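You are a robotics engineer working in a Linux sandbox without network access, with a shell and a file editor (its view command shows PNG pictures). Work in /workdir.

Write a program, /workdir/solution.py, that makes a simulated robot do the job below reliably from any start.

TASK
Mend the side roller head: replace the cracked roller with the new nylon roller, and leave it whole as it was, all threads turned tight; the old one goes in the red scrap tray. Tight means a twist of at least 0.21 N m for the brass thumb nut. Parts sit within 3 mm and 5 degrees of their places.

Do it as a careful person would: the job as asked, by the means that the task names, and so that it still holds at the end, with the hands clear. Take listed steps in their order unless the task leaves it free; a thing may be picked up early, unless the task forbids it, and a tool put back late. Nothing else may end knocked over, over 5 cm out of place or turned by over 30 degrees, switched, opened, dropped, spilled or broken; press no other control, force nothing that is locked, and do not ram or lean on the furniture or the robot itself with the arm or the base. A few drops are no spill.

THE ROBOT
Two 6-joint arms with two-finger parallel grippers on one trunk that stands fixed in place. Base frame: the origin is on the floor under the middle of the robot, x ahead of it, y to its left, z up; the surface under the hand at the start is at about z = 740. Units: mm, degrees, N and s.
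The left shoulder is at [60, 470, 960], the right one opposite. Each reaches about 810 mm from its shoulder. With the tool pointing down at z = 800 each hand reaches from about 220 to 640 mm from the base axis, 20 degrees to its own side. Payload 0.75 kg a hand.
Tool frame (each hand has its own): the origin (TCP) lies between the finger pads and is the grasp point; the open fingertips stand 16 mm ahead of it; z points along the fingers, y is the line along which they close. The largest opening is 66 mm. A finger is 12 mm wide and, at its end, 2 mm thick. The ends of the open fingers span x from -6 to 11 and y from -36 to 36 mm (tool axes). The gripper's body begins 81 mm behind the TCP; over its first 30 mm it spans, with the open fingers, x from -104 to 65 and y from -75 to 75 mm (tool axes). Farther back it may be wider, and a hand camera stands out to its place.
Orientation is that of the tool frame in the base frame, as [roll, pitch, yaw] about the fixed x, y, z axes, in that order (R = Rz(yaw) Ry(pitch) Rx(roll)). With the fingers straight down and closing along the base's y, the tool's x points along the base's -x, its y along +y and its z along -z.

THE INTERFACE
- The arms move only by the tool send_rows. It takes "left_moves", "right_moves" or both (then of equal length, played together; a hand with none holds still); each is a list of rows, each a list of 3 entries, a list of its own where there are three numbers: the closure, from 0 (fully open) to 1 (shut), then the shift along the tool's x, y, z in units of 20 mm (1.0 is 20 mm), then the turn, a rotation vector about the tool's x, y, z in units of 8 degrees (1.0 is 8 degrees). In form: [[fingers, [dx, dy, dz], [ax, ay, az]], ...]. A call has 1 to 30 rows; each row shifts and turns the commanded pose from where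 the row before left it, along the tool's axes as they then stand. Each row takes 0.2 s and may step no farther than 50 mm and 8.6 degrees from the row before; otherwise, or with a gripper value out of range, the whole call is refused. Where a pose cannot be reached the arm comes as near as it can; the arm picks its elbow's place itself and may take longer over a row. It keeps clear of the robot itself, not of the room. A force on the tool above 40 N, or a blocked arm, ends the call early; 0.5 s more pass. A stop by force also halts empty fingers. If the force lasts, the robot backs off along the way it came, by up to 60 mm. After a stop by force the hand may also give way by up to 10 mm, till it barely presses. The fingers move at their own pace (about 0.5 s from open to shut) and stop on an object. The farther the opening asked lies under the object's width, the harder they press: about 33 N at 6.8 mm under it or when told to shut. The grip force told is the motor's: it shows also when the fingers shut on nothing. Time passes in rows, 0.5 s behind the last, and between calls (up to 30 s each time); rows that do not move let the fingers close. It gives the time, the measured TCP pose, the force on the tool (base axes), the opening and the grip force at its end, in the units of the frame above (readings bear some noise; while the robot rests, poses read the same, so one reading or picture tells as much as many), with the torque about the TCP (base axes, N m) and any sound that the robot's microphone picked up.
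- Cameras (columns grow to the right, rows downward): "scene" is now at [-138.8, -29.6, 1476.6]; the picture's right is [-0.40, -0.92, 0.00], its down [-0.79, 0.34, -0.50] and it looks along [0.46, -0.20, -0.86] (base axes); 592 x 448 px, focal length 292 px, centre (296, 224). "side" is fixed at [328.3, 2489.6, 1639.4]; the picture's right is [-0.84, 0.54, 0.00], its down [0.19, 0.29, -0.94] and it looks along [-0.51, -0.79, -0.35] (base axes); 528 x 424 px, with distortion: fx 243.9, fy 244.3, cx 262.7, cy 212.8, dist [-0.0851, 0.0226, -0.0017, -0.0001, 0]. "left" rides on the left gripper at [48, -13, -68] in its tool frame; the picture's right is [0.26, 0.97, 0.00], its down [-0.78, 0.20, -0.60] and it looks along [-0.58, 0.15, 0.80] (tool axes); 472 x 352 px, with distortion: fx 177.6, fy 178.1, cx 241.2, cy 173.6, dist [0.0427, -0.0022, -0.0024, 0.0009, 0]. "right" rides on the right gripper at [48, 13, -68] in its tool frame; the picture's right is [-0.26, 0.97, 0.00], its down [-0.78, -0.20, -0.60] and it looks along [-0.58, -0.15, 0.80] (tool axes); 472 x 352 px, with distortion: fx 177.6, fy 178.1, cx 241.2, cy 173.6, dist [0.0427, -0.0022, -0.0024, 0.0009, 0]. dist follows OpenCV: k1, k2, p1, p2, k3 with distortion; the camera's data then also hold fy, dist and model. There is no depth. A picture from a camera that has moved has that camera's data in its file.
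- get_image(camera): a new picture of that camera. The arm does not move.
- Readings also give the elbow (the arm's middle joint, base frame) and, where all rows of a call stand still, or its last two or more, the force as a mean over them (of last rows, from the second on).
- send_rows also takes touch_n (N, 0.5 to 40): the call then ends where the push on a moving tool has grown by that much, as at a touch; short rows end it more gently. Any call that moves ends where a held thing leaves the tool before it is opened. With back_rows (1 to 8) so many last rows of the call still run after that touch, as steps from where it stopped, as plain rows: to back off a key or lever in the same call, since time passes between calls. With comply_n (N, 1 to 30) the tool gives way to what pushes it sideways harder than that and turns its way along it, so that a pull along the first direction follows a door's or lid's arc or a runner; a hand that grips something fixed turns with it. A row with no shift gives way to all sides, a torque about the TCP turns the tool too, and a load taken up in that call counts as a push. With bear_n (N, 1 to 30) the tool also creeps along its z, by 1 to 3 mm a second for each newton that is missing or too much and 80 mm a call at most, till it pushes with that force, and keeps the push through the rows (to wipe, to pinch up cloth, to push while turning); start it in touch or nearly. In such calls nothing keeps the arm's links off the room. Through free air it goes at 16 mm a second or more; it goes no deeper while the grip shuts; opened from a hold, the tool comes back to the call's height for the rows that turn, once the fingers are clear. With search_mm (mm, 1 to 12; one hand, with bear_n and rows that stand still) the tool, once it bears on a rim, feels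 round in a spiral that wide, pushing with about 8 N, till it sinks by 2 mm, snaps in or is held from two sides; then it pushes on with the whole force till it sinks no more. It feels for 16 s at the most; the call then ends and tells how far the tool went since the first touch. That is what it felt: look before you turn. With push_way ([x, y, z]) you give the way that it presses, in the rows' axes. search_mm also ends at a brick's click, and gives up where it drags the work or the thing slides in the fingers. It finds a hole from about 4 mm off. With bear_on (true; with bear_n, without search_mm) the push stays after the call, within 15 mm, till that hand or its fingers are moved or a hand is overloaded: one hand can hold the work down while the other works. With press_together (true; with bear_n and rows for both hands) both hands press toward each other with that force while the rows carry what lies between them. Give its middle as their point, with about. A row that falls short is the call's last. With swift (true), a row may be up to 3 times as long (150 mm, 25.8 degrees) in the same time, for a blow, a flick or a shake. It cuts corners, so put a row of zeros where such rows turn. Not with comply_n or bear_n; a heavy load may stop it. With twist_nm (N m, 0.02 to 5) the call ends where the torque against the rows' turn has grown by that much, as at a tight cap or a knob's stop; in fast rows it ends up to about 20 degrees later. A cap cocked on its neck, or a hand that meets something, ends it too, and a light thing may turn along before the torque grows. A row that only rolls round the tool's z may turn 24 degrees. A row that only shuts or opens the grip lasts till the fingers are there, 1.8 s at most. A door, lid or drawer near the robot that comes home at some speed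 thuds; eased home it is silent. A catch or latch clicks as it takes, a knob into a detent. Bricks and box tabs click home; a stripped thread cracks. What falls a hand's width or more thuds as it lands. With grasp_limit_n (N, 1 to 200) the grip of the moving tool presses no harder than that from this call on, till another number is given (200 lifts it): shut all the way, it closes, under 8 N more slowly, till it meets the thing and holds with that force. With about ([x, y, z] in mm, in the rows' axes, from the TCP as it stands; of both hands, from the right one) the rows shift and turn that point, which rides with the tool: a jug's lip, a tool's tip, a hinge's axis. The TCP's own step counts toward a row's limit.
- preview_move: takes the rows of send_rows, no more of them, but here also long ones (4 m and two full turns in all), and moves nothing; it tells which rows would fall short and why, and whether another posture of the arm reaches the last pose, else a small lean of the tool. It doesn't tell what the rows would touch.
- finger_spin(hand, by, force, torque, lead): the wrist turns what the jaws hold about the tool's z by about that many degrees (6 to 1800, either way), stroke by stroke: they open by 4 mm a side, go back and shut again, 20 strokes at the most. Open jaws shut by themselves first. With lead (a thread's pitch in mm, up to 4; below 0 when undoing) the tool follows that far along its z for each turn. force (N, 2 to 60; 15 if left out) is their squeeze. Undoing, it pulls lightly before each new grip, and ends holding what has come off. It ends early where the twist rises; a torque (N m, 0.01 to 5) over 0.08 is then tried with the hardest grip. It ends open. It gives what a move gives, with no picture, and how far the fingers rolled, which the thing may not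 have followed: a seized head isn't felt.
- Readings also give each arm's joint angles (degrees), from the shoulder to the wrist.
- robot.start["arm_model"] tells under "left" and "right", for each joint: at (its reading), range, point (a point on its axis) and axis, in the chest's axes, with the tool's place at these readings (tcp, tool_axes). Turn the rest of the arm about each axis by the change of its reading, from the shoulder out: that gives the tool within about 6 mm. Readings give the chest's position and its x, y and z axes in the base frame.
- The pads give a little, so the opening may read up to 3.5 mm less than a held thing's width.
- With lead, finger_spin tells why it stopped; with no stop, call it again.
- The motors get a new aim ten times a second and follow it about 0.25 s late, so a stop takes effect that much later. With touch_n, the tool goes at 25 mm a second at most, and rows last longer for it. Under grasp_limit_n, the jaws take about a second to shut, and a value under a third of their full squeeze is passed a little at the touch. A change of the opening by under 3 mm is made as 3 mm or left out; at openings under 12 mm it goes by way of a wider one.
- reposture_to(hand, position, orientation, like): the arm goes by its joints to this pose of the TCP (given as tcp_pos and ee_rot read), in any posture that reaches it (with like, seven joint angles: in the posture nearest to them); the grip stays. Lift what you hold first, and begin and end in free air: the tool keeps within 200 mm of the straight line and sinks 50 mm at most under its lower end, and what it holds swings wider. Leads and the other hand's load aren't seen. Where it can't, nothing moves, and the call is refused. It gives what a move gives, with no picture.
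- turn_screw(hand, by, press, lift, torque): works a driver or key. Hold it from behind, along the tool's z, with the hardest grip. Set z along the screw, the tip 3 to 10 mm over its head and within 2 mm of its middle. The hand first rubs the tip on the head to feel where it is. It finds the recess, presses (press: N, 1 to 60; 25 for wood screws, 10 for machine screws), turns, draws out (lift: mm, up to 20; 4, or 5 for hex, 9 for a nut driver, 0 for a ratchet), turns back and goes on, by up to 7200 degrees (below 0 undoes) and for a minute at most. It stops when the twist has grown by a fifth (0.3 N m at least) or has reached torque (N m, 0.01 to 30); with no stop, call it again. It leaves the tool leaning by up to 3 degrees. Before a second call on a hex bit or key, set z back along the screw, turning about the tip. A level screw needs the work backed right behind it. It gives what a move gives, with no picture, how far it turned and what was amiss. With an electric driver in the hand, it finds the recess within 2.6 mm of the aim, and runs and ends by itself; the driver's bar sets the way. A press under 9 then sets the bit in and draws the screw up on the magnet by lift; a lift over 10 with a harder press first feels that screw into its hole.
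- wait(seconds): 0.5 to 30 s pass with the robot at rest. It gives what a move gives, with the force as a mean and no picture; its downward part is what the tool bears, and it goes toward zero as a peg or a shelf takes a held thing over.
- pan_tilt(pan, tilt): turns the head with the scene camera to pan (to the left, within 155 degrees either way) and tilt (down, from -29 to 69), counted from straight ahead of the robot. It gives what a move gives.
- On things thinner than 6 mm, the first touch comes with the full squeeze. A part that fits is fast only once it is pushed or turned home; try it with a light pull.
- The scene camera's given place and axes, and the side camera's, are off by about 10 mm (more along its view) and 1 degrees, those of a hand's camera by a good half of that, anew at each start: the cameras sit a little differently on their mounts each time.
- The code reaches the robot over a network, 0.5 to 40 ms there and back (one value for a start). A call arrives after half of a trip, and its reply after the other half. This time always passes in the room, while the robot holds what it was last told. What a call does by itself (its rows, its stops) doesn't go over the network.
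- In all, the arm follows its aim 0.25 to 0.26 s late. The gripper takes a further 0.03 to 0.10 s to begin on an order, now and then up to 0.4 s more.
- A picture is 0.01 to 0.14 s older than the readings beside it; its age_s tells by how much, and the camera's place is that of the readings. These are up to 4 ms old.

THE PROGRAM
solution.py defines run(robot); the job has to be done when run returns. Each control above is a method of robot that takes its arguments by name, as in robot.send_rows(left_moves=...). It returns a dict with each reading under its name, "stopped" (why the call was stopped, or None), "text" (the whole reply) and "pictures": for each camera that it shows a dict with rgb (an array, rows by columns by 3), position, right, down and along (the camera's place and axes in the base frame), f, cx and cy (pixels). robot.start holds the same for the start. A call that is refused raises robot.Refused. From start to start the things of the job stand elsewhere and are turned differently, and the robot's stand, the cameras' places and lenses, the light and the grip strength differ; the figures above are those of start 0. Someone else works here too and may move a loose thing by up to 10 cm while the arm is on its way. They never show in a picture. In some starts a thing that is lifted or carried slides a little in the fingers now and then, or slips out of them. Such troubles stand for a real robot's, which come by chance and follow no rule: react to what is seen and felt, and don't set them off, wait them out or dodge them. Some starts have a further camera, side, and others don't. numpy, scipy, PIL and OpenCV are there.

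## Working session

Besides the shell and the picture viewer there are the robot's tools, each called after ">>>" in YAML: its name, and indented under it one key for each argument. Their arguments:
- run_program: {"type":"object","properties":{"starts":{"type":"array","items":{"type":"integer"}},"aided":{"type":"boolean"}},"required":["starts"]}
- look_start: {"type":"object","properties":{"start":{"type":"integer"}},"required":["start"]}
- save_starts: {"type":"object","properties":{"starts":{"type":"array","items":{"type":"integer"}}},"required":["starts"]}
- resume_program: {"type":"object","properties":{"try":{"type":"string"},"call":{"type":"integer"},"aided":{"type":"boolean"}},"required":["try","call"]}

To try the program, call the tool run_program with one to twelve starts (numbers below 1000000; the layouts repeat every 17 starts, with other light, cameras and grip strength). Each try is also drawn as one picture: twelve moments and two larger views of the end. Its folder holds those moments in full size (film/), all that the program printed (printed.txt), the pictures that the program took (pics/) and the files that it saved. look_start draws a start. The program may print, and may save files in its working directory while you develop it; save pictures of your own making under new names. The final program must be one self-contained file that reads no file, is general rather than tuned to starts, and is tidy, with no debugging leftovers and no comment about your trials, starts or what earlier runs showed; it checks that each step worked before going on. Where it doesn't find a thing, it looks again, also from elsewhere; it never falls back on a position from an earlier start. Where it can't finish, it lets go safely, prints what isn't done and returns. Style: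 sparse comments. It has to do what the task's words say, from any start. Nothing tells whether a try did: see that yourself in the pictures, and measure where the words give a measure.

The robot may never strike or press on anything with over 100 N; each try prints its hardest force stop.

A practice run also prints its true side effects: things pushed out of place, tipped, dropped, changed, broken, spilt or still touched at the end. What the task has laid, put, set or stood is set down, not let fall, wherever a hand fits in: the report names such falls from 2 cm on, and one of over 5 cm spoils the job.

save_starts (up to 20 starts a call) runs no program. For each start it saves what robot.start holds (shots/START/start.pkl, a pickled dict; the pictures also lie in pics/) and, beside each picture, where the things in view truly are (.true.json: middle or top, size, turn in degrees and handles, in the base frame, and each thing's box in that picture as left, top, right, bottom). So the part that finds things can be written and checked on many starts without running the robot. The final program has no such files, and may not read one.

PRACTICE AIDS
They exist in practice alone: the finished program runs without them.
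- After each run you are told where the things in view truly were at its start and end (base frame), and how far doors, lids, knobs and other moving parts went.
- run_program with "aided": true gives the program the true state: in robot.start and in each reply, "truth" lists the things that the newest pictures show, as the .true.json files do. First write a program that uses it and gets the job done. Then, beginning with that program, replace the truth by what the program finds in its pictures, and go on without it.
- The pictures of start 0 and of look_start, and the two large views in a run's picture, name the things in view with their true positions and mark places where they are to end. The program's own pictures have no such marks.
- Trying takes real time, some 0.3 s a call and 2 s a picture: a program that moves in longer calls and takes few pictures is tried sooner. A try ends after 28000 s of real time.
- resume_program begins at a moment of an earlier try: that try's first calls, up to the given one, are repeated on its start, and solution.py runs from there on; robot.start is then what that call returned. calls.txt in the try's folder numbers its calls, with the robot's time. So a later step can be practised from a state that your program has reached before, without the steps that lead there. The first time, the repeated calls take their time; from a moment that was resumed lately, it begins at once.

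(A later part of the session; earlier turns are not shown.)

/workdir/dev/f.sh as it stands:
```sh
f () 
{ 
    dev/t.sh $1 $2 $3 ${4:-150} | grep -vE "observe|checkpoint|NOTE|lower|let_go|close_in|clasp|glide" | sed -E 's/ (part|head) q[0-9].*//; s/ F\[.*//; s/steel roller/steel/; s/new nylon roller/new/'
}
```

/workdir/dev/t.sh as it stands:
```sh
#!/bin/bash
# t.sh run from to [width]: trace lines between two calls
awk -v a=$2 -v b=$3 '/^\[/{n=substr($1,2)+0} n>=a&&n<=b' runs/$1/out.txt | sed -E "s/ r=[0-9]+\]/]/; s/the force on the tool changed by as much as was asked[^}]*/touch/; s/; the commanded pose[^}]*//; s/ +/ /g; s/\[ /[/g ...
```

>>> run_program:
  starts: [85,87,88,90,91,92,93,94]
  aided: true

```text
start 85: the program ran to its end; ended at 934 s after 482 calls; force stops 0; side effects: none; picture: runs/077_start85/film.png
truly, at the start (base frame, mm): nylon roller middle [450.0, 65.0, 784.0], turned -90.0 degrees; steel roller middle [450.0, 65.0, 818.0], turned -90.0 degrees; nylon roller middle [344.0, 52.0, 760.0], turned 110.0 degrees; steel roller middle [450.0, -20.0, 818.0], turned -90.0 degrees; nylon roller middle [450.0, -105.0, 784.0], turned -90.0 degrees; steel roller middle [450.0, -105.0, 818.0], turned -90.0 degrees; tie bar middle [450.0, -20.0, 839.0], turned -90.0 degrees; brass thumb nut middle [450.0, 65.0, 853.0], turned -90.0 degrees; brass thumb nut middle [450.0, -105.0, 853.0], turned -90.0 degrees; cracked roller middle [450.0, -20.0, 784.0], turned -90.0 degrees; former scrap top [465.0, -295.0, 744.0], turned -90.0 degrees; red scrap tray middle [465.0, -295.0, 755.0], turned -90.0 degrees; hose spigot middle [433.0, 386.0, 765.0], turned -90.0 degrees; black thumb nut middle [510.0, 386.0, 756.0], turned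 90.0 degrees; vent cap middle [573.0, 386.0, 757.0], turned 90.0 degrees; drain plug middle [443.0, 458.0, 765.0], turned -90.0 degrees
truly, at the end (base frame, mm): nylon roller middle [450.0, 65.0, 784.0], turned -90.0 degrees; steel roller middle [450.0, 65.0, 818.0], turned -90.0 degrees; nylon roller middle [450.0, -20.0, 784.0], turned 96.0 degrees; steel roller middle [450.0, -20.0, 818.0], turned 20.0 degrees; nylon roller middle [450.0, -105.0, 784.0], turned -90.0 degrees; steel roller middle [450.0, -105.0, 818.0], turned -90.0 degrees; tie bar middle [450.0, -21.0, 839.0], turned -90.0 degrees; brass thumb nut middle [450.0, 65.0, 853.0], turned 113.0 degrees; brass thumb nut middle [450.0, -105.0, 853.0], turned -89.0 degrees; cracked roller middle [468.0, -293.0, 764.0], turned -114.0 degrees; former scrap top [465.0, -295.0, 744.0], turned -90.0 degrees; hose spigot middle [433.0, 386.0, 765.0], turned -90.0 degrees; drain plug middle [443.0, 458.0, 765.0], turned -90.0 degrees; red scrap tray middle [465.0, -295.0, 755.0], turned -90.0 degrees; black thumb nut middle [510.0, 386.0, 756.0], turned 90.0 degrees; black thumb nut middle [510.0, 458.0, 756.0], turned 90.0 degrees

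start 87: the program ran to its end; ended at 1747 s after 324 calls; force stops 0; side effects: none; picture: runs/077_start87/film.png
truly, at the start (base frame, mm): nylon roller middle [500.0, -35.0, 784.0], turned -90.0 degrees; steel roller middle [500.0, -35.0, 818.0], turned -90.0 degrees; nylon roller middle [403.0, 45.0, 760.0], turned -115.0 degrees; steel roller middle [500.0, -120.0, 818.0], turned -90.0 degrees; nylon roller middle [500.0, -205.0, 784.0], turned -90.0 degrees; steel roller middle [500.0, -205.0, 818.0], turned -90.0 degrees; tie bar middle [500.0, -120.0, 839.0], turned -90.0 degrees; brass thumb nut middle [500.0, -35.0, 853.0], turned -90.0 degrees; brass thumb nut middle [500.0, -205.0, 853.0], turned -90.0 degrees; cracked roller middle [500.0, -120.0, 784.0], turned -90.0 degrees; former scrap top [515.0, -395.0, 744.0], turned -90.0 degrees; red scrap tray middle [515.0, -395.0, 755.0], turned -90.0 degrees; hose spigot middle [483.0, 286.0, 765.0], turned -90.0 degrees
truly, at the end (base frame, mm): nylon roller middle [500.0, -35.0, 784.0], turned -90.0 degrees; steel roller middle [500.0, -35.0, 818.0], turned -90.0 degrees; nylon roller middle [403.0, 45.0, 760.0], turned -115.0 degrees; steel roller middle [500.0, -120.0, 818.0], turned -90.0 degrees; nylon roller middle [500.0, -205.0, 784.0], turned -90.0 degrees; steel roller middle [500.0, -205.0, 818.0], turned -90.0 degrees; tie bar middle [500.0, -120.0, 839.0], turned -90.0 degrees; brass thumb nut middle [171.0, -62.0, 54.0], turned 179.0 degrees; brass thumb nut middle [500.0, -205.0, 853.0], turned -90.0 degrees; cracked roller middle [500.0, -120.0, 784.0], turned -90.0 degrees; former scrap top [515.0, -395.0, 744.0], turned -90.0 degrees; drain plug middle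 [493.0, 358.0, 765.0], turned -90.0 degrees; hose spigot middle [483.0, 286.0, 765.0], turned -90.0 degrees; red scrap tray middle [515.0, -395.0, 755.0], turned -90.0 degrees; black thumb nut middle [560.0, 358.0, 756.0], turned 90.0 degrees; black thumb nut middle [560.0, 286.0, 756.0], turned 90.0 degrees

start 88: the program ran to its end; ended at 786 s after 418 calls; force stops 0; side effects: none; picture: runs/077_start88/film.png
truly, at the start (base frame, mm): nylon roller middle [450.0, 15.0, 784.0], turned -90.0 degrees; steel roller middle [450.0, 15.0, 818.0], turned -90.0 degrees; nylon roller middle [286.0, 33.0, 760.0], turned 145.0 degrees; steel roller middle [450.0, -70.0, 818.0], turned -90.0 degrees; nylon roller middle [450.0, -155.0, 784.0], turned -90.0 degrees; steel roller middle [450.0, -155.0, 818.0], turned -90.0 degrees; tie bar middle [450.0, -70.0, 839.0], turned -90.0 degrees; brass thumb nut middle [450.0, 15.0, 853.0], turned -90.0 degrees; brass thumb nut middle [450.0, -155.0, 853.0], turned -90.0 degrees; cracked roller middle [450.0, -70.0, 784.0], turned -90.0 degrees; former scrap top [465.0, -345.0, 744.0], turned -90.0 degrees; filter lid middle [590.0, 640.0, 803.0], turned -90.0 degrees; leaf basket middle [435.0, 875.0, 776.0], turned 90.0 degrees; drain plug middle [443.0, 408.0, 765.0], turned -90.0 degrees; coarse screen middle [565.0, 858.0, 784.0], turned -90.0 degrees; black thumb nut middle [510.0, 408.0, 756.0], turned 90.0 degrees
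truly, at the end (base frame, mm): nylon roller middle [450.0, 15.0, 784.0], turned -90.0 degrees; steel roller middle [450.0, 15.0, 818.0], turned -90.0 degrees; nylon roller middle [450.0, -70.0, 784.0], turned 122.0 degrees; steel roller middle [450.0, -70.0, 818.0], turned -45.0 degrees; nylon roller middle [450.0, -155.0, 784.0], turned -90.0 degrees; steel roller middle [450.0, -155.0, 818.0], turned -90.0 degrees; tie bar middle [451.0, -69.0, 839.0], turned -90.0 degrees; brass thumb nut middle [450.0, 15.0, 853.0], turned 169.0 degrees; brass thumb nut middle [450.0, -155.0, 853.0], turned 77.0 degrees; cracked roller middle [465.0, -347.0, 764.0], turned -119.0 degrees; former scrap top [465.0, -345.0, 744.0], turned -90.0 degrees; red scrap tray middle [465.0, -345.0, 755.0], turned -90.0 degrees

start 90: the program ran to its end; ended at 1371 s after 642 calls; force stops 0; side effects: none; picture: runs/077_start90/film.png
truly, at the start (base frame, mm): nylon roller middle [450.0, -85.0, 784.0], turned -90.0 degrees; steel roller middle [450.0, -85.0, 818.0], turned -90.0 degrees; nylon roller middle [338.0, 68.0, 760.0], turned -166.0 degrees; steel roller middle [450.0, -170.0, 818.0], turned -90.0 degrees; nylon roller middle [450.0, -255.0, 784.0], turned -90.0 degrees; steel roller middle [450.0, -255.0, 818.0], turned -90.0 degrees; tie bar middle [450.0, -170.0, 839.0], turned -90.0 degrees; brass thumb nut middle [450.0, -255.0, 853.0], turned -90.0 degrees; cracked roller middle [450.0, -170.0, 784.0], turned -90.0 degrees; former scrap top [465.0, -445.0, 744.0], turned -90.0 degrees; red scrap tray middle [465.0, -445.0, 755.0], turned -90.0 degrees; hose spigot middle [433.0, 236.0, 765.0], turned -90.0 degrees; black thumb nut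 middle [510.0, 236.0, 756.0], turned 90.0 degrees; drain plug middle [443.0, 308.0, 765.0], turned -90.0 degrees; black thumb nut middle [510.0, 308.0, 756.0], turned 90.0 degrees
truly, at the end (base frame, mm): nylon roller middle [450.0, -85.0, 784.0], turned -91.0 degrees; steel roller middle [450.0, -85.0, 818.0], turned -91.0 degrees; nylon roller middle [450.0, -170.0, 784.0], turned -156.0 degrees; steel roller middle [450.0, -170.0, 818.0], turned 108.0 degrees; nylon roller middle [450.0, -255.0, 784.0], turned -90.0 degrees; steel roller middle [450.0, -255.0, 818.0], turned -90.0 degrees; tie bar middle [451.0, -169.0, 839.0], turned -90.0 degrees; brass thumb nut middle [450.0, -85.0, 853.0], turned 130.0 degrees; brass thumb nut middle [450.0, -255.0, 853.0], turned 130.0 degrees; cracked roller middle [464.0, -446.0, 764.0], turned -133.0 degrees; red scrap tray middle [465.0, -445.0, 755.0], turned -90.0 degrees; black thumb nut middle [510.0, 308.0, 756.0], turned 90.0 degrees; filter lid middle [590.0, 540.0, 803.0], turned -90.0 degrees

start 91: the program ran to its end; ended at 2912 s after 780 calls; force stops 0; side effects: none; picture: runs/077_start91/film.png
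truly, at the start (base frame, mm): nylon roller middle [450.0, 15.0, 784.0], turned -90.0 degrees; steel roller middle [450.0, 15.0, 818.0], turned -90.0 degrees; nylon roller middle [617.0, 103.0, 760.0], turned 130.0 degrees; steel roller middle [450.0, -70.0, 818.0], turned -90.0 degrees; nylon roller middle [450.0, -155.0, 784.0], turned -90.0 degrees; steel roller middle [450.0, -155.0, 818.0], turned -90.0 degrees; tie bar middle [450.0, -70.0, 839.0], turned -90.0 degrees; brass thumb nut middle [450.0, 15.0, 853.0], turned -90.0 degrees; brass thumb nut middle [450.0, -155.0, 853.0], turned -90.0 degrees; cracked roller middle [450.0, -70.0, 784.0], turned -90.0 degrees; former scrap top [465.0, -345.0, 744.0], turned -90.0 degrees; hose spigot middle [433.0, 336.0, 765.0], turned -90.0 degrees; red scrap tray middle [465.0, -345.0, 755.0], turned -90.0 degrees; drain plug middle [443.0, 408.0, 765.0], turned -90.0 degrees
truly, at the end (base frame, mm): nylon roller middle [450.0, 15.0, 784.0], turned -90.0 degrees; steel roller middle [450.0, 15.0, 818.0], turned -90.0 degrees; nylon roller middle [312.0, 67.0, 760.0], turned 83.0 degrees; steel roller middle [428.0, -113.0, 784.0], turned -173.0 degrees; nylon roller middle [450.0, -155.0, 784.0], turned -90.0 degrees; steel roller middle [450.0, -155.0, 818.0], turned -92.0 degrees; tie bar middle [340.0, -369.0, 746.0], turned -90.0 degrees; brass thumb nut middle [342.0, 130.0, 748.0], turned -55.0 degrees; brass thumb nut middle [300.0, -176.0, 748.0], turned 159.0 degrees; cracked roller middle [450.0, -70.0, 784.0], turned -89.0 degrees; former scrap top [465.0, -345.0, 744.0], turned -90.0 degrees; hose spigot middle [433.0, 336.0, 765.0], turned -90.0 degrees; drain plug middle [443.0, 408.0, 765.0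], turned -90.0 degrees; red scrap tray middle [465.0, -345.0, 755.0], turned -90.0 degrees; black thumb nut middle [510.0, 336.0, 756.0], turned 90.0 degrees; black thumb nut middle [510.0, 408.0, 756.0], turned 90.0 degrees

start 92: the program ran to its end; ended at 1677 s after 287 calls; force stops 0; side effects: former nut on the floor; picture: runs/077_start92/film.png
truly, at the start (base frame, mm): nylon roller middle [500.0, 15.0, 784.0], turned -90.0 degrees; steel roller middle [500.0, 15.0, 818.0], turned -90.0 degrees; nylon roller middle [378.0, 53.0, 760.0], turned 25.0 degrees; steel roller middle [500.0, -70.0, 818.0], turned -90.0 degrees; nylon roller middle [500.0, -155.0, 784.0], turned -90.0 degrees; steel roller middle [500.0, -155.0, 818.0], turned -90.0 degrees; tie bar middle [500.0, -70.0, 839.0], turned -90.0 degrees; brass thumb nut middle [500.0, 15.0, 853.0], turned -90.0 degrees; brass thumb nut middle [500.0, -155.0, 853.0], turned -90.0 degrees; cracked roller middle [500.0, -70.0, 784.0], turned -90.0 degrees; former scrap top [515.0, -345.0, 744.0], turned -90.0 degrees; red scrap tray middle [515.0, -345.0, 755.0], turned -90.0 degrees
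truly, at the end (base frame, mm): nylon roller middle [500.0, 15.0, 784.0], turned -90.0 degrees; steel roller middle [500.0, 15.0, 818.0], turned -90.0 degrees; nylon roller middle [378.0, 53.0, 760.0], turned 25.0 degrees; steel roller middle [500.0, -70.0, 818.0], turned -90.0 degrees; nylon roller middle [500.0, -155.0, 784.0], turned -90.0 degrees; steel roller middle [500.0, -155.0, 818.0], turned -90.0 degrees; tie bar middle [500.0, -70.0, 839.0], turned -90.0 degrees; brass thumb nut middle [500.0, -155.0, 853.0], turned -90.0 degrees; cracked roller middle [500.0, -70.0, 784.0], turned -90.0 degrees; former scrap top [515.0, -345.0, 744.0], turned -90.0 degrees; hose spigot middle [483.0, 336.0, 765.0], turned -90.0 degrees; drain plug middle [493.0, 408.0, 765.0], turned -90.0 degrees; red scrap tray middle [515.0, -345.0, 755.0], turned -90.0 degrees; black thumb nut middle [560.0, 336.0, 756.0], turned 90.0 degrees; black thumb nut middle [560.0, 408.0, 756.0], turned 90.0 degrees; float ball middle [623.0, 408.0, 769.0], turned 90.0 degrees

start 93: the program ran to its end; ended at 926 s after 522 calls; force stops 0; side effects: former bar was dropped, not set down; former nut was dropped, not set down; former nut was dropped, not set down; picture: runs/077_start93/film.png
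truly, at the start (base frame, mm): nylon roller middle [450.0, 65.0, 784.0], turned -90.0 degrees; steel roller middle [450.0, 65.0, 818.0], turned -90.0 degrees; nylon roller middle [304.0, -39.0, 760.0], turned 97.0 degrees; steel roller middle [450.0, -20.0, 818.0], turned -90.0 degrees; nylon roller middle [450.0, -105.0, 784.0], turned -90.0 degrees; steel roller middle [450.0, -105.0, 818.0], turned -90.0 degrees; tie bar middle [450.0, -20.0, 839.0], turned -90.0 degrees; brass thumb nut middle [450.0, 65.0, 853.0], turned -90.0 degrees; brass thumb nut middle [450.0, -105.0, 853.0], turned -90.0 degrees; cracked roller middle [450.0, -20.0, 784.0], turned -90.0 degrees; former scrap top [465.0, -295.0, 744.0], turned -90.0 degrees; red scrap tray middle [465.0, -295.0, 755.0], turned -90.0 degrees; hose spigot middle [433.0, 386.0, 765.0], turned -90.0 degrees
truly, at the end (base frame, mm): nylon roller middle [450.0, 65.0, 784.0], turned -90.0 degrees; steel roller middle [450.0, 65.0, 818.0], turned -90.0 degrees; nylon roller middle [450.0, -20.0, 784.0], turned 6.0 degrees; steel roller middle [450.0, -20.0, 818.0], turned -86.0 degrees; nylon roller middle [450.0, -105.0, 784.0], turned -90.0 degrees; steel roller middle [450.0, -105.0, 818.0], turned -90.0 degrees; tie bar middle [451.0, -19.0, 839.0], turned 90.0 degrees; brass thumb nut middle [450.0, 65.0, 853.0], turned 22.0 degrees; brass thumb nut middle [450.0, -105.0, 853.0], turned 113.0 degrees; cracked roller middle [467.0, -298.0, 764.0], turned -115.0 degrees; former scrap top [465.0, -295.0, 744.0], turned -90.0 degrees; red scrap tray middle [465.0, -295.0, 755.0], turned -90.0 degrees

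start 94: the program ran to its end; ended at 2150 s after 815 calls; force stops 0; side effects: none; picture: runs/077_start94/film.png
truly, at the start (base frame, mm): nylon roller middle [450.0, 65.0, 784.0], turned -90.0 degrees; steel roller middle [450.0, 65.0, 818.0], turned -90.0 degrees; nylon roller middle [483.0, 229.0, 760.0], turned -70.0 degrees; steel roller middle [450.0, -20.0, 818.0], turned -90.0 degrees; nylon roller middle [450.0, -105.0, 784.0], turned -90.0 degrees; steel roller middle [450.0, -105.0, 818.0], turned -90.0 degrees; tie bar middle [450.0, -20.0, 839.0], turned -90.0 degrees; brass thumb nut middle [450.0, 65.0, 853.0], turned -90.0 degrees; brass thumb nut middle [450.0, -105.0, 853.0], turned -90.0 degrees; cracked roller middle [450.0, -20.0, 784.0], turned -90.0 degrees; former scrap top [465.0, -295.0, 744.0], turned -90.0 degrees; red scrap tray middle [465.0, -295.0, 755.0], turned -90.0 degrees
truly, at the end (base frame, mm): nylon roller middle [450.0, 65.0, 784.0], turned -90.0 degrees; steel roller middle [450.0, 65.0, 818.0], turned -90.0 degrees; nylon roller middle [450.0, -20.0, 784.0], turned -132.0 degrees; steel roller middle [450.0, -19.0, 818.0], turned 150.0 degrees; nylon roller middle [450.0, -105.0, 784.0], turned -90.0 degrees; steel roller middle [450.0, -105.0, 818.0], turned -90.0 degrees; tie bar middle [451.0, -19.0, 839.0], turned -90.0 degrees; brass thumb nut middle [450.0, 65.0, 853.0], turned -54.0 degrees; brass thumb nut middle [450.0, -105.0, 853.0], turned 112.0 degrees; cracked roller middle [469.0, -294.0, 764.0], turned -112.0 degrees; former scrap top [465.0, -295.0, 744.0], turned -90.0 degrees; hose spigot middle [433.0, 386.0, 765.0], turned -90.0 degrees; red scrap tray middle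 [465.0, -295.0, 755.0], turned -90.0 degrees; black thumb nut middle [510.0, 386.0, 756.0], turned 90.0 degrees; black thumb nut middle [510.0, 458.0, 756.0], turned 90.0 degrees; float ball middle [573.0, 458.0, 769.0], turned 90.0 degrees
```

```bash
cd /workdir && for s in 85 87 88 90 91 92 93 94; do echo == $s; grep -E "RESULT|DROPPED|FAILED|ALL DONE|Traceback" runs/077_start$s/out.txt | grep -v "test drop" | sed -E 's/ r=[0-9]+//; s/ +/ /g; s/ tilt \[.*//' | cut -c1-130; done
```

```text
== 85
[100 t=221] DROPPED right thumb nut from [ -97.9 -116.2 95.6]
[116 t=288] RESULT ok take off the right thumb nut 46
[194 t=394] DROPPED new nylon roller from [-96.1 58.4 83.4]
[239 t=490] RESULT ok fit the new roller 56
[250 t=506] DROPPED steel roller from [-106.4 -114.4 90. ]
[304 t=631] RESULT ok refit the steel roller 65
[315 t=651] DROPPED tie bar from [-113.6 -301.6 50.7]
[349 t=697] RESULT ok refit the tie bar 45
[482 t=934] ALL DONE
== 87
[95 t=256] DROPPED left thumb nut from [ -2.1 82.9 134.3]
[139 t=533] FAILED TRY: the left thumb nut is not to be seen
[183 t=825] FAILED TRY: the left thumb nut is not to be seen
[229 t=1141] FAILED TRY: the left thumb nut is not to be seen
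[269 t=1424] FAILED TRY: the left thumb nut is not to be seen
[319 t=1721] FAILED TRY: the left thumb nut is not to be seen
[319 t=1721] RESULT LOST take off the left thumb nut 290 the left thumb nut is not to be seen
== 88
[97 t=224] DROPPED right thumb nut from [ -0.3 -85.1 132.3]
[111 t=266] RESULT ok take off the right thumb nut 44
[146 t=314] DROPPED steel roller from [-110. -120. 61.7]
[160 t=349] RESULT ok take off the steel roller 28
[204 t=432] DROPPED new nylon roller from [-110.3 112.6 58.2]
[238 t=476] RESULT ok fit the new roller 54
[418 t=786] ALL DONE
== 90
[133 t=268] DROPPED steel roller from [-58.3 8.9 134.9]
[163 t=329] RESULT ok take off the steel roller 45
[199 t=384] DROPPED new nylon roller from [-44.7 90.5 134.1]
[260 t=513] RESULT ok fit the new roller 72
[328 t=802] FAILED TRY: the steel roller is not to be seen
[348 t=841] DROPPED steel roller from [-77.5 -65.4 40.9]
[382 t=882] RESULT ok refit the steel roller 122
[420 t=940] DROPPED right thumb nut from [-158.2 -64.4 50.2]
[529 t=1147] RESULT ok refit and tighten the right thumb nut 120
[540 t=1163] DROPPED left thumb nut from [-56.2 -19. 134.2]
[637 t=1363] RESULT ok refit and tighten the left thumb nut 108
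[642 t=1371] ALL DONE
== 91
[83 t=192] DROPPED left thumb nut from [-83. 203. 54.8]
[122 t=284] FAILED TRY: a part has slipped in the left hand
[168 t=383] RESULT ok take off the left thumb nut 119
[197 t=463] DROPPED right thumb nut from [ -55.6 -100.8 134.1]
[211 t=504] RESULT ok take off the right thumb nut 43
[246 t=551] DROPPED steel roller from [-79.7 -11.6 134. ]
[353 t=1070] FAILED TRY: the steel roller is not to be seen
[481 t=1715] FAILED TRY: the steel roller is not to be seen
[512 t=1835] FAILED TRY: the steel roller lies where no hand can take it
[579 t=2092] FAILED TRY: the steel roller is not to be seen
[775 t=2894] FAILED TRY: the steel roller is not to be seen
[775 t=2894] RESULT LOST take off the steel roller 544 the steel roller is not to be seen
== 92
[119 t=311] DROPPED left thumb nut from [-42.1 136.3 134.5]
[152 t=566] FAILED TRY: the left thumb nut is not to be seen
[184 t=834] FAILED TRY: the left thumb nut is not to be seen
[216 t=1107] FAILED TRY: the left thumb nut is not to be seen
[248 t=1384] FAILED TRY: the left thumb nut is not to be seen
[282 t=1650] FAILED TRY: the left thumb nut is not to be seen
[282 t=1650] RESULT LOST take off the left thumb nut 253 the left thumb nut is not to be seen
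== 93
[69 t=139] DROPPED left thumb nut from [-55.1 142.8 134. ]
[115 t=229] RESULT ok take off the left thumb nut 82
[145 t=306] DROPPED right thumb nut from [ -61.3 -104.6 134.1]
[175 t=373] RESULT ok take off the right thumb nut 60
[190 t=390] DROPPED tie bar from [-36.1 0.5 135.1]
[228 t=449] FAILED TRY: the tie bar is not to be seen
[257 t=496] RESULT ok take off the tie bar 82
[522 t=926] ALL DONE
== 94
[83 t=172] DROPPED left thumb nut from [-28.3 114.9 134.2]
[139 t=483] FAILED TRY: the left thumb nut is not to be seen
[187 t=775] FAILED TRY: the left thumb nut is not to be seen
[229 t=1050] FAILED TRY: the left thumb nut is not to be seen
[288 t=1181] RESULT ok take off the left thumb nut 237
[318 t=1259] FAILED TRY: a part has slipped in the right hand
[383 t=1347] DROPPED cracked roller from [ -6.5 -7.6 135.5]
[412 t=1386] RESULT ok put the cracked roller in the scrap tray 45
[453 t=1455] DROPPED steel roller from [-91.5 -31.4 112.7]
[516 t=1588] RESULT ok refit the steel roller 74
[551 t=1638] DROPPED right thumb nut from [ -99. -117.4 50.1]
[664 t=1864] RESULT ok refit and tighten the right thumb nut 124
[676 t=1884] DROPPED left thumb nut from [-63.5 150.8 134.1]
[715 t=1965] FAILED TRY: a part has slipped in the left hand
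[810 t=2143] RESULT ok refit and tighten the left thumb nut 146
[815 t=2150] ALL DONE
```

```bash
cd /workdir && . dev/f.sh; f 077_start93 66 262 | grep -vE "stroke|pose_on_post.*None" | cut -c1-165
```

```text
[68 t=136] unscrew L left thumb nut -> None tcp[-0.5 86.1 136.] w28.3 load[-0.1 85.6 116.8] tilt[0.2 0.3]
[69 t=139] DROPPED left thumb nut from [-55.1 142.8 134.] tilt [-12. -2. 0.]
[69 t=139] set_down L [-110. 200. 0.] RAISED Failed test drop
[69 t=139] FAILED TRY: test drop
Trying again because test drop.
[73 t=143] free_hand -> None
[79 t=149] spot L left thumb nut [-59.1 154.3 0.] fit_any_way -> False [-59.1 154.3 0.] tilt0 TRUE
[81 t=153] sightings L left thumb nut -> ([23.9 187.5 16.1] [-32.4 420.1 11.5]) tilt180 tilt90 TRUE
[83 t=178] spot L left thumb nut [23.9 187.5 16.1] fit_any_way -> True [21.9 188.1 16.1] tilt180 TRUE
[83 t=178] any_grip left thumb nut L -> (L (-50 45 0)) 
[86 t=184] spot L left thumb nut [21.9 188.1 16.1] fit_part -> True [23.6 190.3 17.1] tilt180 TRUE
[91 t=190] pick_up L left thumb nut (-50 45 0) -> True tcp[23.5 197.7 42.2] w28.3 load[23.8 190.9 40.3] tilt[10.8 -179.5]
[97 t=199] set_down L [-126.2 192.1 16.1] -> True tcp[-126.3 191. 64.7] w49.3
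[99 t=203] spot L left thumb nut [-126.4 192.1 17.] fit_any_way -> True [-129.6 192.6 18.] tilt90 TRUE [-121. 196. 17.]t90
[99 t=203] any_grip left thumb nut L -> (L (-47.64 45 0)) 
[102 t=208] spot L left thumb nut [-129.6 192.6 18.] fit_part -> True [-129. 193.6 17.2] tilt90 TRUE [-121. 196. 17.]t90
[107 t=214] pick_up L left thumb nut (-47.64 45 0) -> True tcp[-126.1 211.9 50.6] w28.7 load[-128.4 194.2 43.9] tilt[-44.5 -105.3]
[113 t=224] set_down L [-109.1 200.5 0.9] -> True tcp[-104. 203.6 60.4] w49.7
[115 t=229] spot L left thumb nut [-107.3 201. 2.2] fit_any_way -> True [-107.6 200.7 0.5] tilt0 TRUE [-100. 197. 10.]t0
[115 t=229] make_handy L left thumb nut -> (0 0 0) tcp[-119.6 208.6 101.8] w49.7
[115 t=229] RESULT ok take off the left thumb nut 82
[115 t=229] ===== take off the right thumb nut
[126 t=243] reach_for R right thumb nut [0. -85. 134.] -> None tcp[-0.3 -84.9 134.4] w48.6
[144 t=303] unscrew R right thumb nut -> None tcp[-1. -85.9 135.] w28.7 load[-0.5 -85.5 116.9] tilt[-0.5 0.2]
[145 t=306] DROPPED right thumb nut from [-61.3 -104.6 134.1] tilt [9. -6. -0.]
[145 t=306] set_down R [-110. -120. 0.] RAISED Failed test drop
[145 t=306] FAILED TRY: test drop
Trying again because test drop.
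[149 t=309] free_hand -> None
[155 t=317] spot R right thumb nut [-78.1 -111.4 0.] fit_any_way -> False [-78.1 -111.4 0.] tilt0 TRUE [-110. 203. 8.]t0 [-80. 8. 16.]t90
[157 t=321] sightings R right thumb nut -> ([-89.4 -5.9 17.8]) tilt90 TRUE [-110. 203. 8.]t0 [-80. 7. 16.]t90
[159 t=346] spot R right thumb nut [-89.4 -5.9 17.8] fit_any_way -> True [-72.3 2.6 18.6] tilt90 TRUE [-110. 203. 8.]t0 [-80. 8. 16.]t90
[159 t=346] any_grip right thumb nut R -> (R (132.24 -39 0)) 
[162 t=354] spot R right thumb nut [-72.3 2.6 18.6] fit_part -> True [-69.9 4.2 14.6] tilt90 TRUE [-109. 203. 8.]t0 [-79. 8. 16.]t90
[167 t=359] pick_up R right thumb nut (132.24 -39 0) -> True tcp[-86.4 2.4 46.1] w28.7 load[-70.6 4.2 38.2] tilt[35.8 -83.1]
[173 t=369] set_down R [-169.8 -120.8 0.7] -> True tcp[-169.1 -126.1 62.3] w48.6
[175 t=373] spot R right thumb nut [-169.8 -119.3 2.1] fit_any_way -> True [-170.3 -118.9 2.2] tilt0 TRUE [-109. 204. 8.]t0 [-168. -115. 9.]t0
[175 t=373] make_handy R right thumb nut -> (-50 0 0) tcp[-179.4 -131.7 96.3] w48.6
[175 t=373] RESULT ok take off the right thumb nut 60
[175 t=373] ===== take off the tie bar
[185 t=384] reach_for R tie bar [0. -0.9 113.] -> None tcp[0.1 -1.1 110.3] w48.6
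[189 t=388] draw_off R tie bar -> None tcp[0.9 -0.9 148.] w27.6 load[0.8 0.5 132.3] tilt[-0.2 -1.6] yaw-90.00
[190 t=390] DROPPED tie bar from [-36.1 0.5 135.1] tilt [-3. 0. 0.]
[190 t=390] set_down R [-110. -300. 0.] RAISED Failed test drop
[190 t=390] FAILED TRY: test drop
Trying again because test drop.
[194 t=394] free_hand -> None
[200 t=400] spot R tie bar [-72. 2.1 0.] fit_any_way -> False [-72. 2.1 0.] tilt0 TRUE [-133. 5. 7.]t0
[202 t=403] sightings R tie bar -> () TRUE [-133. 5. 7.]t0
[204 t=406] sightings R tie bar -> ([-144. 0.7 49.7]) tilt26 TRUE [-133. 5. 7.]t0
[206 t=408] spot R tie bar [-144. 0.7 49.7] fit_any_way -> False [-72. 2.1 0.] tilt0 TRUE [-133. 5. 7.]t0
[208 t=412] sightings R tie bar -> () TRUE [-133. 5. 7.]t0
[210 t=416] sightings R tie bar -> () TRUE [-133. 5. 7.]t0
[213 t=422] sightings L tie bar -> () TRUE [-127. -1. 8.]t0
[216 t=428] sightings R tie bar -> () TRUE [-133. 5. 6.]t0
[219 t=435] sightings L tie bar -> () TRUE [-126. -1. 8.]t0 
[222 t=440] sightings R tie bar -> () TRUE [-133. 5. 6.]t0 
[225 t=443] sightings L tie bar -> () TRUE [-126. -1. 8.]t0
[228 t=449] sightings R tie bar -> () TRUE [-133. 5. 6.]t0 
[228 t=449] make_handy R tie bar RAISED Failed the tie bar is not to be seen
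[228 t=449] FAILED TRY: the tie bar is not to be seen
Trying again because the tie bar is not to be seen.
[232 t=452] free_hand -> None
[238 t=460] spot R tie bar [-72. 2.1 0.] fit_any_way -> False [-72. 2.1 0.] tilt0 TRUE [-133. 5. 6.]t0
[240 t=464] sightings R tie bar -> () TRUE [-133. 5. 6.]t0
[242 t=467] sightings R tie bar -> () TRUE [-133. 5. 6.]t0
[244 t=471] sightings R tie bar -> ([-132.8 -0.7 5.4]) tilt0 TRUE [-133. 5. 6.]t0
[246 t=474] spot R tie bar [-132.8 -0.7 5.4] fit_any_way -> True [-131.9 1.7 1.1] tilt0 TRUE [-133. 5. 6.]t0
[246 t=474] any_grip tie bar R -> None 
[246 t=474] any_hold tie bar -> (R (-60 -77.68 -3)) 
[249 t=482] spot R tie bar [-131.9 1.7 1.1] fit_part -> True [-132.1 1.2 0.8] tilt0 TRUE [-133. 5. 6.]t0
[255 t=493] shove tie bar -> None
[257 t=496] spot R tie bar [-102.6 -43.6 0.8] fit_any_way -> True [-101.4 -43.3 1.1] tilt0 TRUE [-101. -40. 6.]t0
[257 t=496] make_handy R tie bar -> (47.54 0 0) tcp[-129.8 -80.8 147.8] w47.6
[257 t=496] RESULT ok take off the tie bar 82
[257 t=496] ===== take off the steel
```

```bash
cd /workdir && dev/t.sh 077_start93 352 530 170 | grep -vE "observe|checkpoint|close_in|clasp|stroke" | sed -E 's/ (part|head) q[0-9].*//' | cut -c1-165; cat runs/077_start93/printed.txt | tail; ls runs/077_start93 | grep -v jpg | tr '\n' ' '
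```

```text
[352 t=628] glide [0.6 0.5 129.2] 4 -> True tcp[1. 1. 130.8] w44.1 load[0.2 0.3 106.6] tilt[-0.3 0.4] F[2.6, 2.3, -2.1] tw-0.05
[353 t=631] NOTE {'stopped in row 9 (right hand)': "touch} 
[354 t=632] NOTE {'stopped in row 3 (right hand)': "touch} 
[354 t=632] lower R [0. 0. 64.] -> 17.94 tcp[1. 1.4 106.2] w44.1 load[0.4 0.8 81.9] tilt[-0.1 0.] F[-1.0, -0.4, 3.9] tw-0.02
[355 t=638] NOTE {'the right tool went since the first touch': [-0.2, -0.3, -5.2], 'stopped in row 5 (right hand)': 'it sank and bears again, or is held from two sid
[356 t=640] NOTE {'stopped in row 4 (right hand)': "touch} 
[357 t=641] NOTE {'stopped in row 2 (right hand)': "touch} 
[358 t=642] NOTE {'stopped in row 5 (right hand)': "touch} 
[359 t=643] NOTE {'stopped in row 2 (right hand)': "touch} 
[359 t=643] lower R [0. 0. 64.] -> 3.24 tcp[0. 0.6 91.5] w44.1 load[-0.5 0.1 67.2] tilt[-0. -0.] F[-0.1, -1.1, -1.2] tw-0.00
[359 t=643] slip_on R steel roller 64.00 -> None tcp[0. 0.6 91.5] w44.1 load[-0.5 0.1 67.2] tilt[-0. -0.] F[-0.1, -1.1, -1.2] tw-0.00
[360 t=644] let_go R [0. 0. 64.] True -> None tcp[0.9 1.5 94.8] w66.1 F[-2.0, -2.5, 0.3] tw-0.03
[363 t=648] pose_on_post R view steel roller -> [-0.4 -0.2 64.1] tilt0.3
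[363 t=648] ===== refit the tie bar
[365 t=650] spot R tie bar [-101.4 -43.3 1.1] fit_any_way -> True [-101.2 -43.3 0.7] tilt0 TRUE [-101. -40. 6.]t0
[365 t=650] make_handy R tie bar 6 -> (-132.53 22 0) tcp[-128.4 -81.3 142.7] w66.1 F[-0.2, 0.1, 1.2] tw0.01
[368 t=658] spot R tie bar [-101.2 -43.3 0.7] fit_part -> True [-101.7 -42.8 1.1] tilt0 TRUE [-101. -40. 6.]t0
[373 t=664] pick_up R tie bar (-132.53 22 0) -> True tcp[-104.4 -44. 38.2] w27.6 load[-104. -46.4 20.1] tilt[-0.6 1.4] yaw101.74 F[3.3, 5.7, -4.6] tw0.02
[382 t=677] glide [0.4 -3.1 137.7] 4 -> True tcp[0.6 -3.1 142.5] w27.6 load[0. -0.2 123.8] tilt[-0.9 0.5] yaw-89.96 F[3.7, 4.3, -2.0] tw0.02
[383 t=680] NOTE {'stopped in row 9 (right hand)': "touch} 
[384 t=681] NOTE {'stopped in row 4 (right hand)': "touch} 
[385 t=682] NOTE {'stopped in row 5 (right hand)': "touch} 
[386 t=684] NOTE {'stopped in row 3 (right hand)': "touch} 
[386 t=684] lower R [0. 0. 93.] -> -0.68 tcp[0.8 -2. 111.] w27.6 load[0.4 1.2 92.3] tilt[0.1 -0.] yaw-89.94 F[-1.4, -1.0, 0.1] tw0.00
[386 t=684] slip_on R tie bar 93.00 -> None tcp[0.8 -2. 111.] w27.6 load[0.4 1.2 92.3] tilt[0.1 -0.] yaw-89.94 F[-1.4, -1.0, 0.1] tw0.00
[387 t=685] let_go R [0. 0. 93.] True -> None tcp[0.8 -2. 111.] w47.6 F[0.7, 0.2, -0.5] tw0.01
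[390 t=689] pose_on_post R view tie bar -> [0.5 1. 92.6] tilt0.6
[390 t=689] ===== refit and tighten the right thumb nut
[392 t=692] spot R right thumb nut [-170.3 -118.9 2.2] fit_any_way -> True [-170.2 -118.8 2.1] tilt0 TRUE [-109. 203. 7.]t0 [-168. -115. 9.]t0
[392 t=692] make_handy R right thumb nut 0 -> (-50 0 0) tcp[-178.7 -128.7 99.2] w47.6 F[0.1, 0.6, 1.2] tw0.05
[395 t=698] spot R right thumb nut [-170.2 -118.8 2.1] fit_part -> True [-170.1 -118.4 1.5] tilt0 TRUE [-109. 203. 7.]t0 [-168. -115. 9.]t0
[400 t=703] pick_up R right thumb nut (-50 0 0) -> True tcp[-172.1 -119.4 46.3] w28.3 load[-171.1 -119.2 28.2] tilt[-1.3 1.2] F[0.8, 1.2, -3.6] tw0.01
[410 t=714] glide [-0.5 -86.1 136.9] 4 -> True tcp[-0.4 -86.8 137.3] w28.3 load[0.2 -85.8 119.4] tilt[-0.4 -0.1] F[1.5, 1.9, -0.3] tw-0.03
[411 t=715] NOTE {'stopped in row 3 (right hand)': "touch} 
[411 t=715] lower R [0. -85. 112.] -> 6.96 tcp[-0.3 -86.7 136.9] w28.3 load[0.2 -85.7 119.] tilt[-0.2 -0.1] F[-0.8, 0.2, -0.2] tw0.04
[412 t=718] NOTE {'the right tool went since the first touch': [-0.5, -0.3, -5.9], 'stopped in row 5 (right hand)': 'it sank and bears again, or is held from two sid
[413 t=718] NOTE {'stopped in row 3 (right hand)': "touch} 
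[413 t=718] lower R [0. -85. 112.] -> 0.13 tcp[-1.6 -86.4 130.1] w28.3 load[-1.2 -85.3 112.1] tilt[-0.1 0.3] F[-1.2, -0.2, 5.6] tw-0.01
[413 t=718] slip_on R right thumb nut 112.00 -> None tcp[-1.6 -86.4 130.1] w28.3 load[-1.2 -85.3 112.1] tilt[-0.1 0.3] F[-1.2, -0.2, 5.6] tw-0.01
[414 t=720] let_go R [0. -85. 112.] True -> None tcp[-1. -86. 129.7] w49.3 F[2.3, 1.5, 0.2] tw0.00
[426 t=730] glide [0. -85. 134.] -> True tcp[-0.7 -84.7 131.4] w49.3 F[1.2, 1.2, 0.5] tw0.00
[426 t=730] reach_for R right thumb nut [0. -85. 134.] -> None tcp[-0.7 -84.7 131.4] w49.3 F[1.2, 1.2, 0.5] tw0.00
[451 t=801] tighten -> 0.54 tcp[-0.3 -85.2 129.9] w42.3 F[0.4, 0.0, 0.0] tw-0.01
[452 t=802] screw_down R right thumb nut -> True tcp[-1.6 -86.1 167.] w42.3 F[0.4, 1.3, -1.5] tw0.01
[454 t=804] pose_on_post R view right thumb nut -> [-0. -84.9 105.] tilt0.3
[454 t=804] ===== refit and tighten the left thumb nut
[457 t=811] spot L left thumb nut [-107.6 200.7 0.5] fit_any_way -> True [-107.4 200.5 0.2] tilt0 TRUE [-100. 197. 10.]t0
[457 t=811] make_handy L left thumb nut 0 -> (0 0 0) tcp[-118.6 211.6 93.] w49.7 F[-0.2, -0.9, 0.9] tw0.01
[460 t=816] spot L left thumb nut [-107.4 200.5 0.2] fit_part -> True [-107.8 201. 0.9] tilt0 TRUE [-100. 197. 10.]t0
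[465 t=821] pick_up L left thumb nut (0 0 0) -> True tcp[-110.5 203.7 46.6] w29.0 load[-109.8 203.3 26.7] tilt[0.9 0.9] F[1.0, -1.1, -3.0] tw-0.00
[473 t=829] glide [-0.9 85.7 138.9] 4 -> True tcp[-0.9 87. 143.8] w29.0 load[-0.1 86.4 123.9] tilt[0.5 0.3] F[1.2, -0.4, 0.5] tw-0.03
[474 t=830] NOTE {'stopped in row 4 (left hand)': "touch} 
[475 t=832] NOTE {'stopped in row 4 (left hand)': "touch} 
[475 t=832] lower L [0. 85. 112.] -> 0.17 tcp[-1.7 86.3 132.1] w28.7 load[-0.9 85.6 112.2] tilt[0.1 0.3] F[-1.5, 0.9, -0.9] tw0.05
[475 t=832] slip_on L left thumb nut 112.00 -> None tcp[-1.7 86.3 132.1] w28.7 load[-0.9 85.6 112.2] tilt[0.1 0.3] F[-1.5, 0.9, -0.9] tw0.05
[476 t=833] let_go L [0. 85. 112.] True -> None tcp[-2.2 86.5 131.2] w49.7 F[2.4, -2.7, 1.2] tw-0.01
[488 t=844] glide [-0. 85. 134.] -> True tcp[-0.6 86.3 132.1] w49.7 F[1.8, -2.0, 1.0] tw0.00
[488 t=844] reach_for L left thumb nut [-0. 85. 134.] -> None tcp[-0.6 86.3 132.1] w49.7 F[1.8, -2.0, 1.0] tw0.00
[514 t=915] tighten -> 0.46 tcp[-0.1 85.5 129.6] w42.3 F[1.0, 0.6, -0.8] tw-0.01
[515 t=916] screw_down L left thumb nut -> True tcp[-0.8 86.8 164.6] w42.3 F[0.1, 0.0, -1.9] tw-0.01
[517 t=919] pose_on_post L view left thumb nut -> [-0.1 85. 105.2] tilt0.0
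[521 t=923] free_hand -> None
[522 t=926] ALL DONE
calls.txt film film.png job0.pkl job1.pkl job10.pkl job11.pkl job2.pkl job2_69.pkl job3.pkl job3_145.pkl job4.pkl job4_190.pkl job4_228.pkl job5.pkl job6.pkl job7.pkl job8.pkl job9.pkl log.pkl out.txt pics printed.txt solution.py 
```

```bash
cd /workdir; ls; wc -l src/*.py; cat mk.sh mkf.sh; ls tmp | head -80
```

```text
dev
mk.sh
mkf.sh
mks.sh
pics
runs
shots
solution.py
src
start0
tmp
  227 src/a_geo.py
  276 src/b_see.py
  271 src/c_arm.py
 1014 src/d_job.py
 1788 total
#!/bin/bash
# mk.sh "run prefixes to resume from" [until]
cd /workdir; cat src/*.py dev/harness.py dev/patch.py dev/trace.py > solution.py
echo "FROM,STEP,CALL0,UNTIL='$1',0,0,${2:-12}" >> solution.py
python -m pyflakes solution.py 2>/dev/null | head; python -c "import ast;ast.parse(open('solution.py').read())"
#!/bin/bash
# mkf.sh "run prefixes to resume from" chance [until]
cd /workdir; cat src/*.py dev/harness.py dev/patch.py dev/trace.py dev/stress.py dev/flow.py > solution.py
echo "FROM,STEP,CALL0,UNTIL,CHANCE='$1',0,0,${3:-12},$2" >> solution.py
python -c "import ast;ast.parse(open('solution.py').read())"
a.py
after.py
all.py
att.py
b.py
b1.py
b2.py
b3.py
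b4.py
b5.py
b6.py
b7.py
b8.py
b9.py
ba.py
both.py
cases.pkl
cmd.py
cov.py
d1.py
d2.py
d3.py
e1.py
e2.py
e3.py
e36.py
e37.py
e38.py
e4.py
e40.py
e41.py
e5.py
e60.py
e61.py
e62.py
e63.py
e70.py
e71.py
e72.py
e73.py
e74.py
f.py
f0.pkl
f1.pkl
flatbars.py
g.py
g153.py
h0.png
h1.png
h2.png
hole.py
j.py
j2.py
j3.py
k.py
k2.py
lib.py
lib2.py
moved.py
moves.py
new1.log
new1.pkl
nr.py
old.log
old.pkl
oldbars.py
ortho.py
p150.py
p153.py
p153b.py
plan.py
plat.py
plat2.py
plat3.py
poses.pkl
poses2.pkl
post.py
q.py
q16.py
r106.py
```

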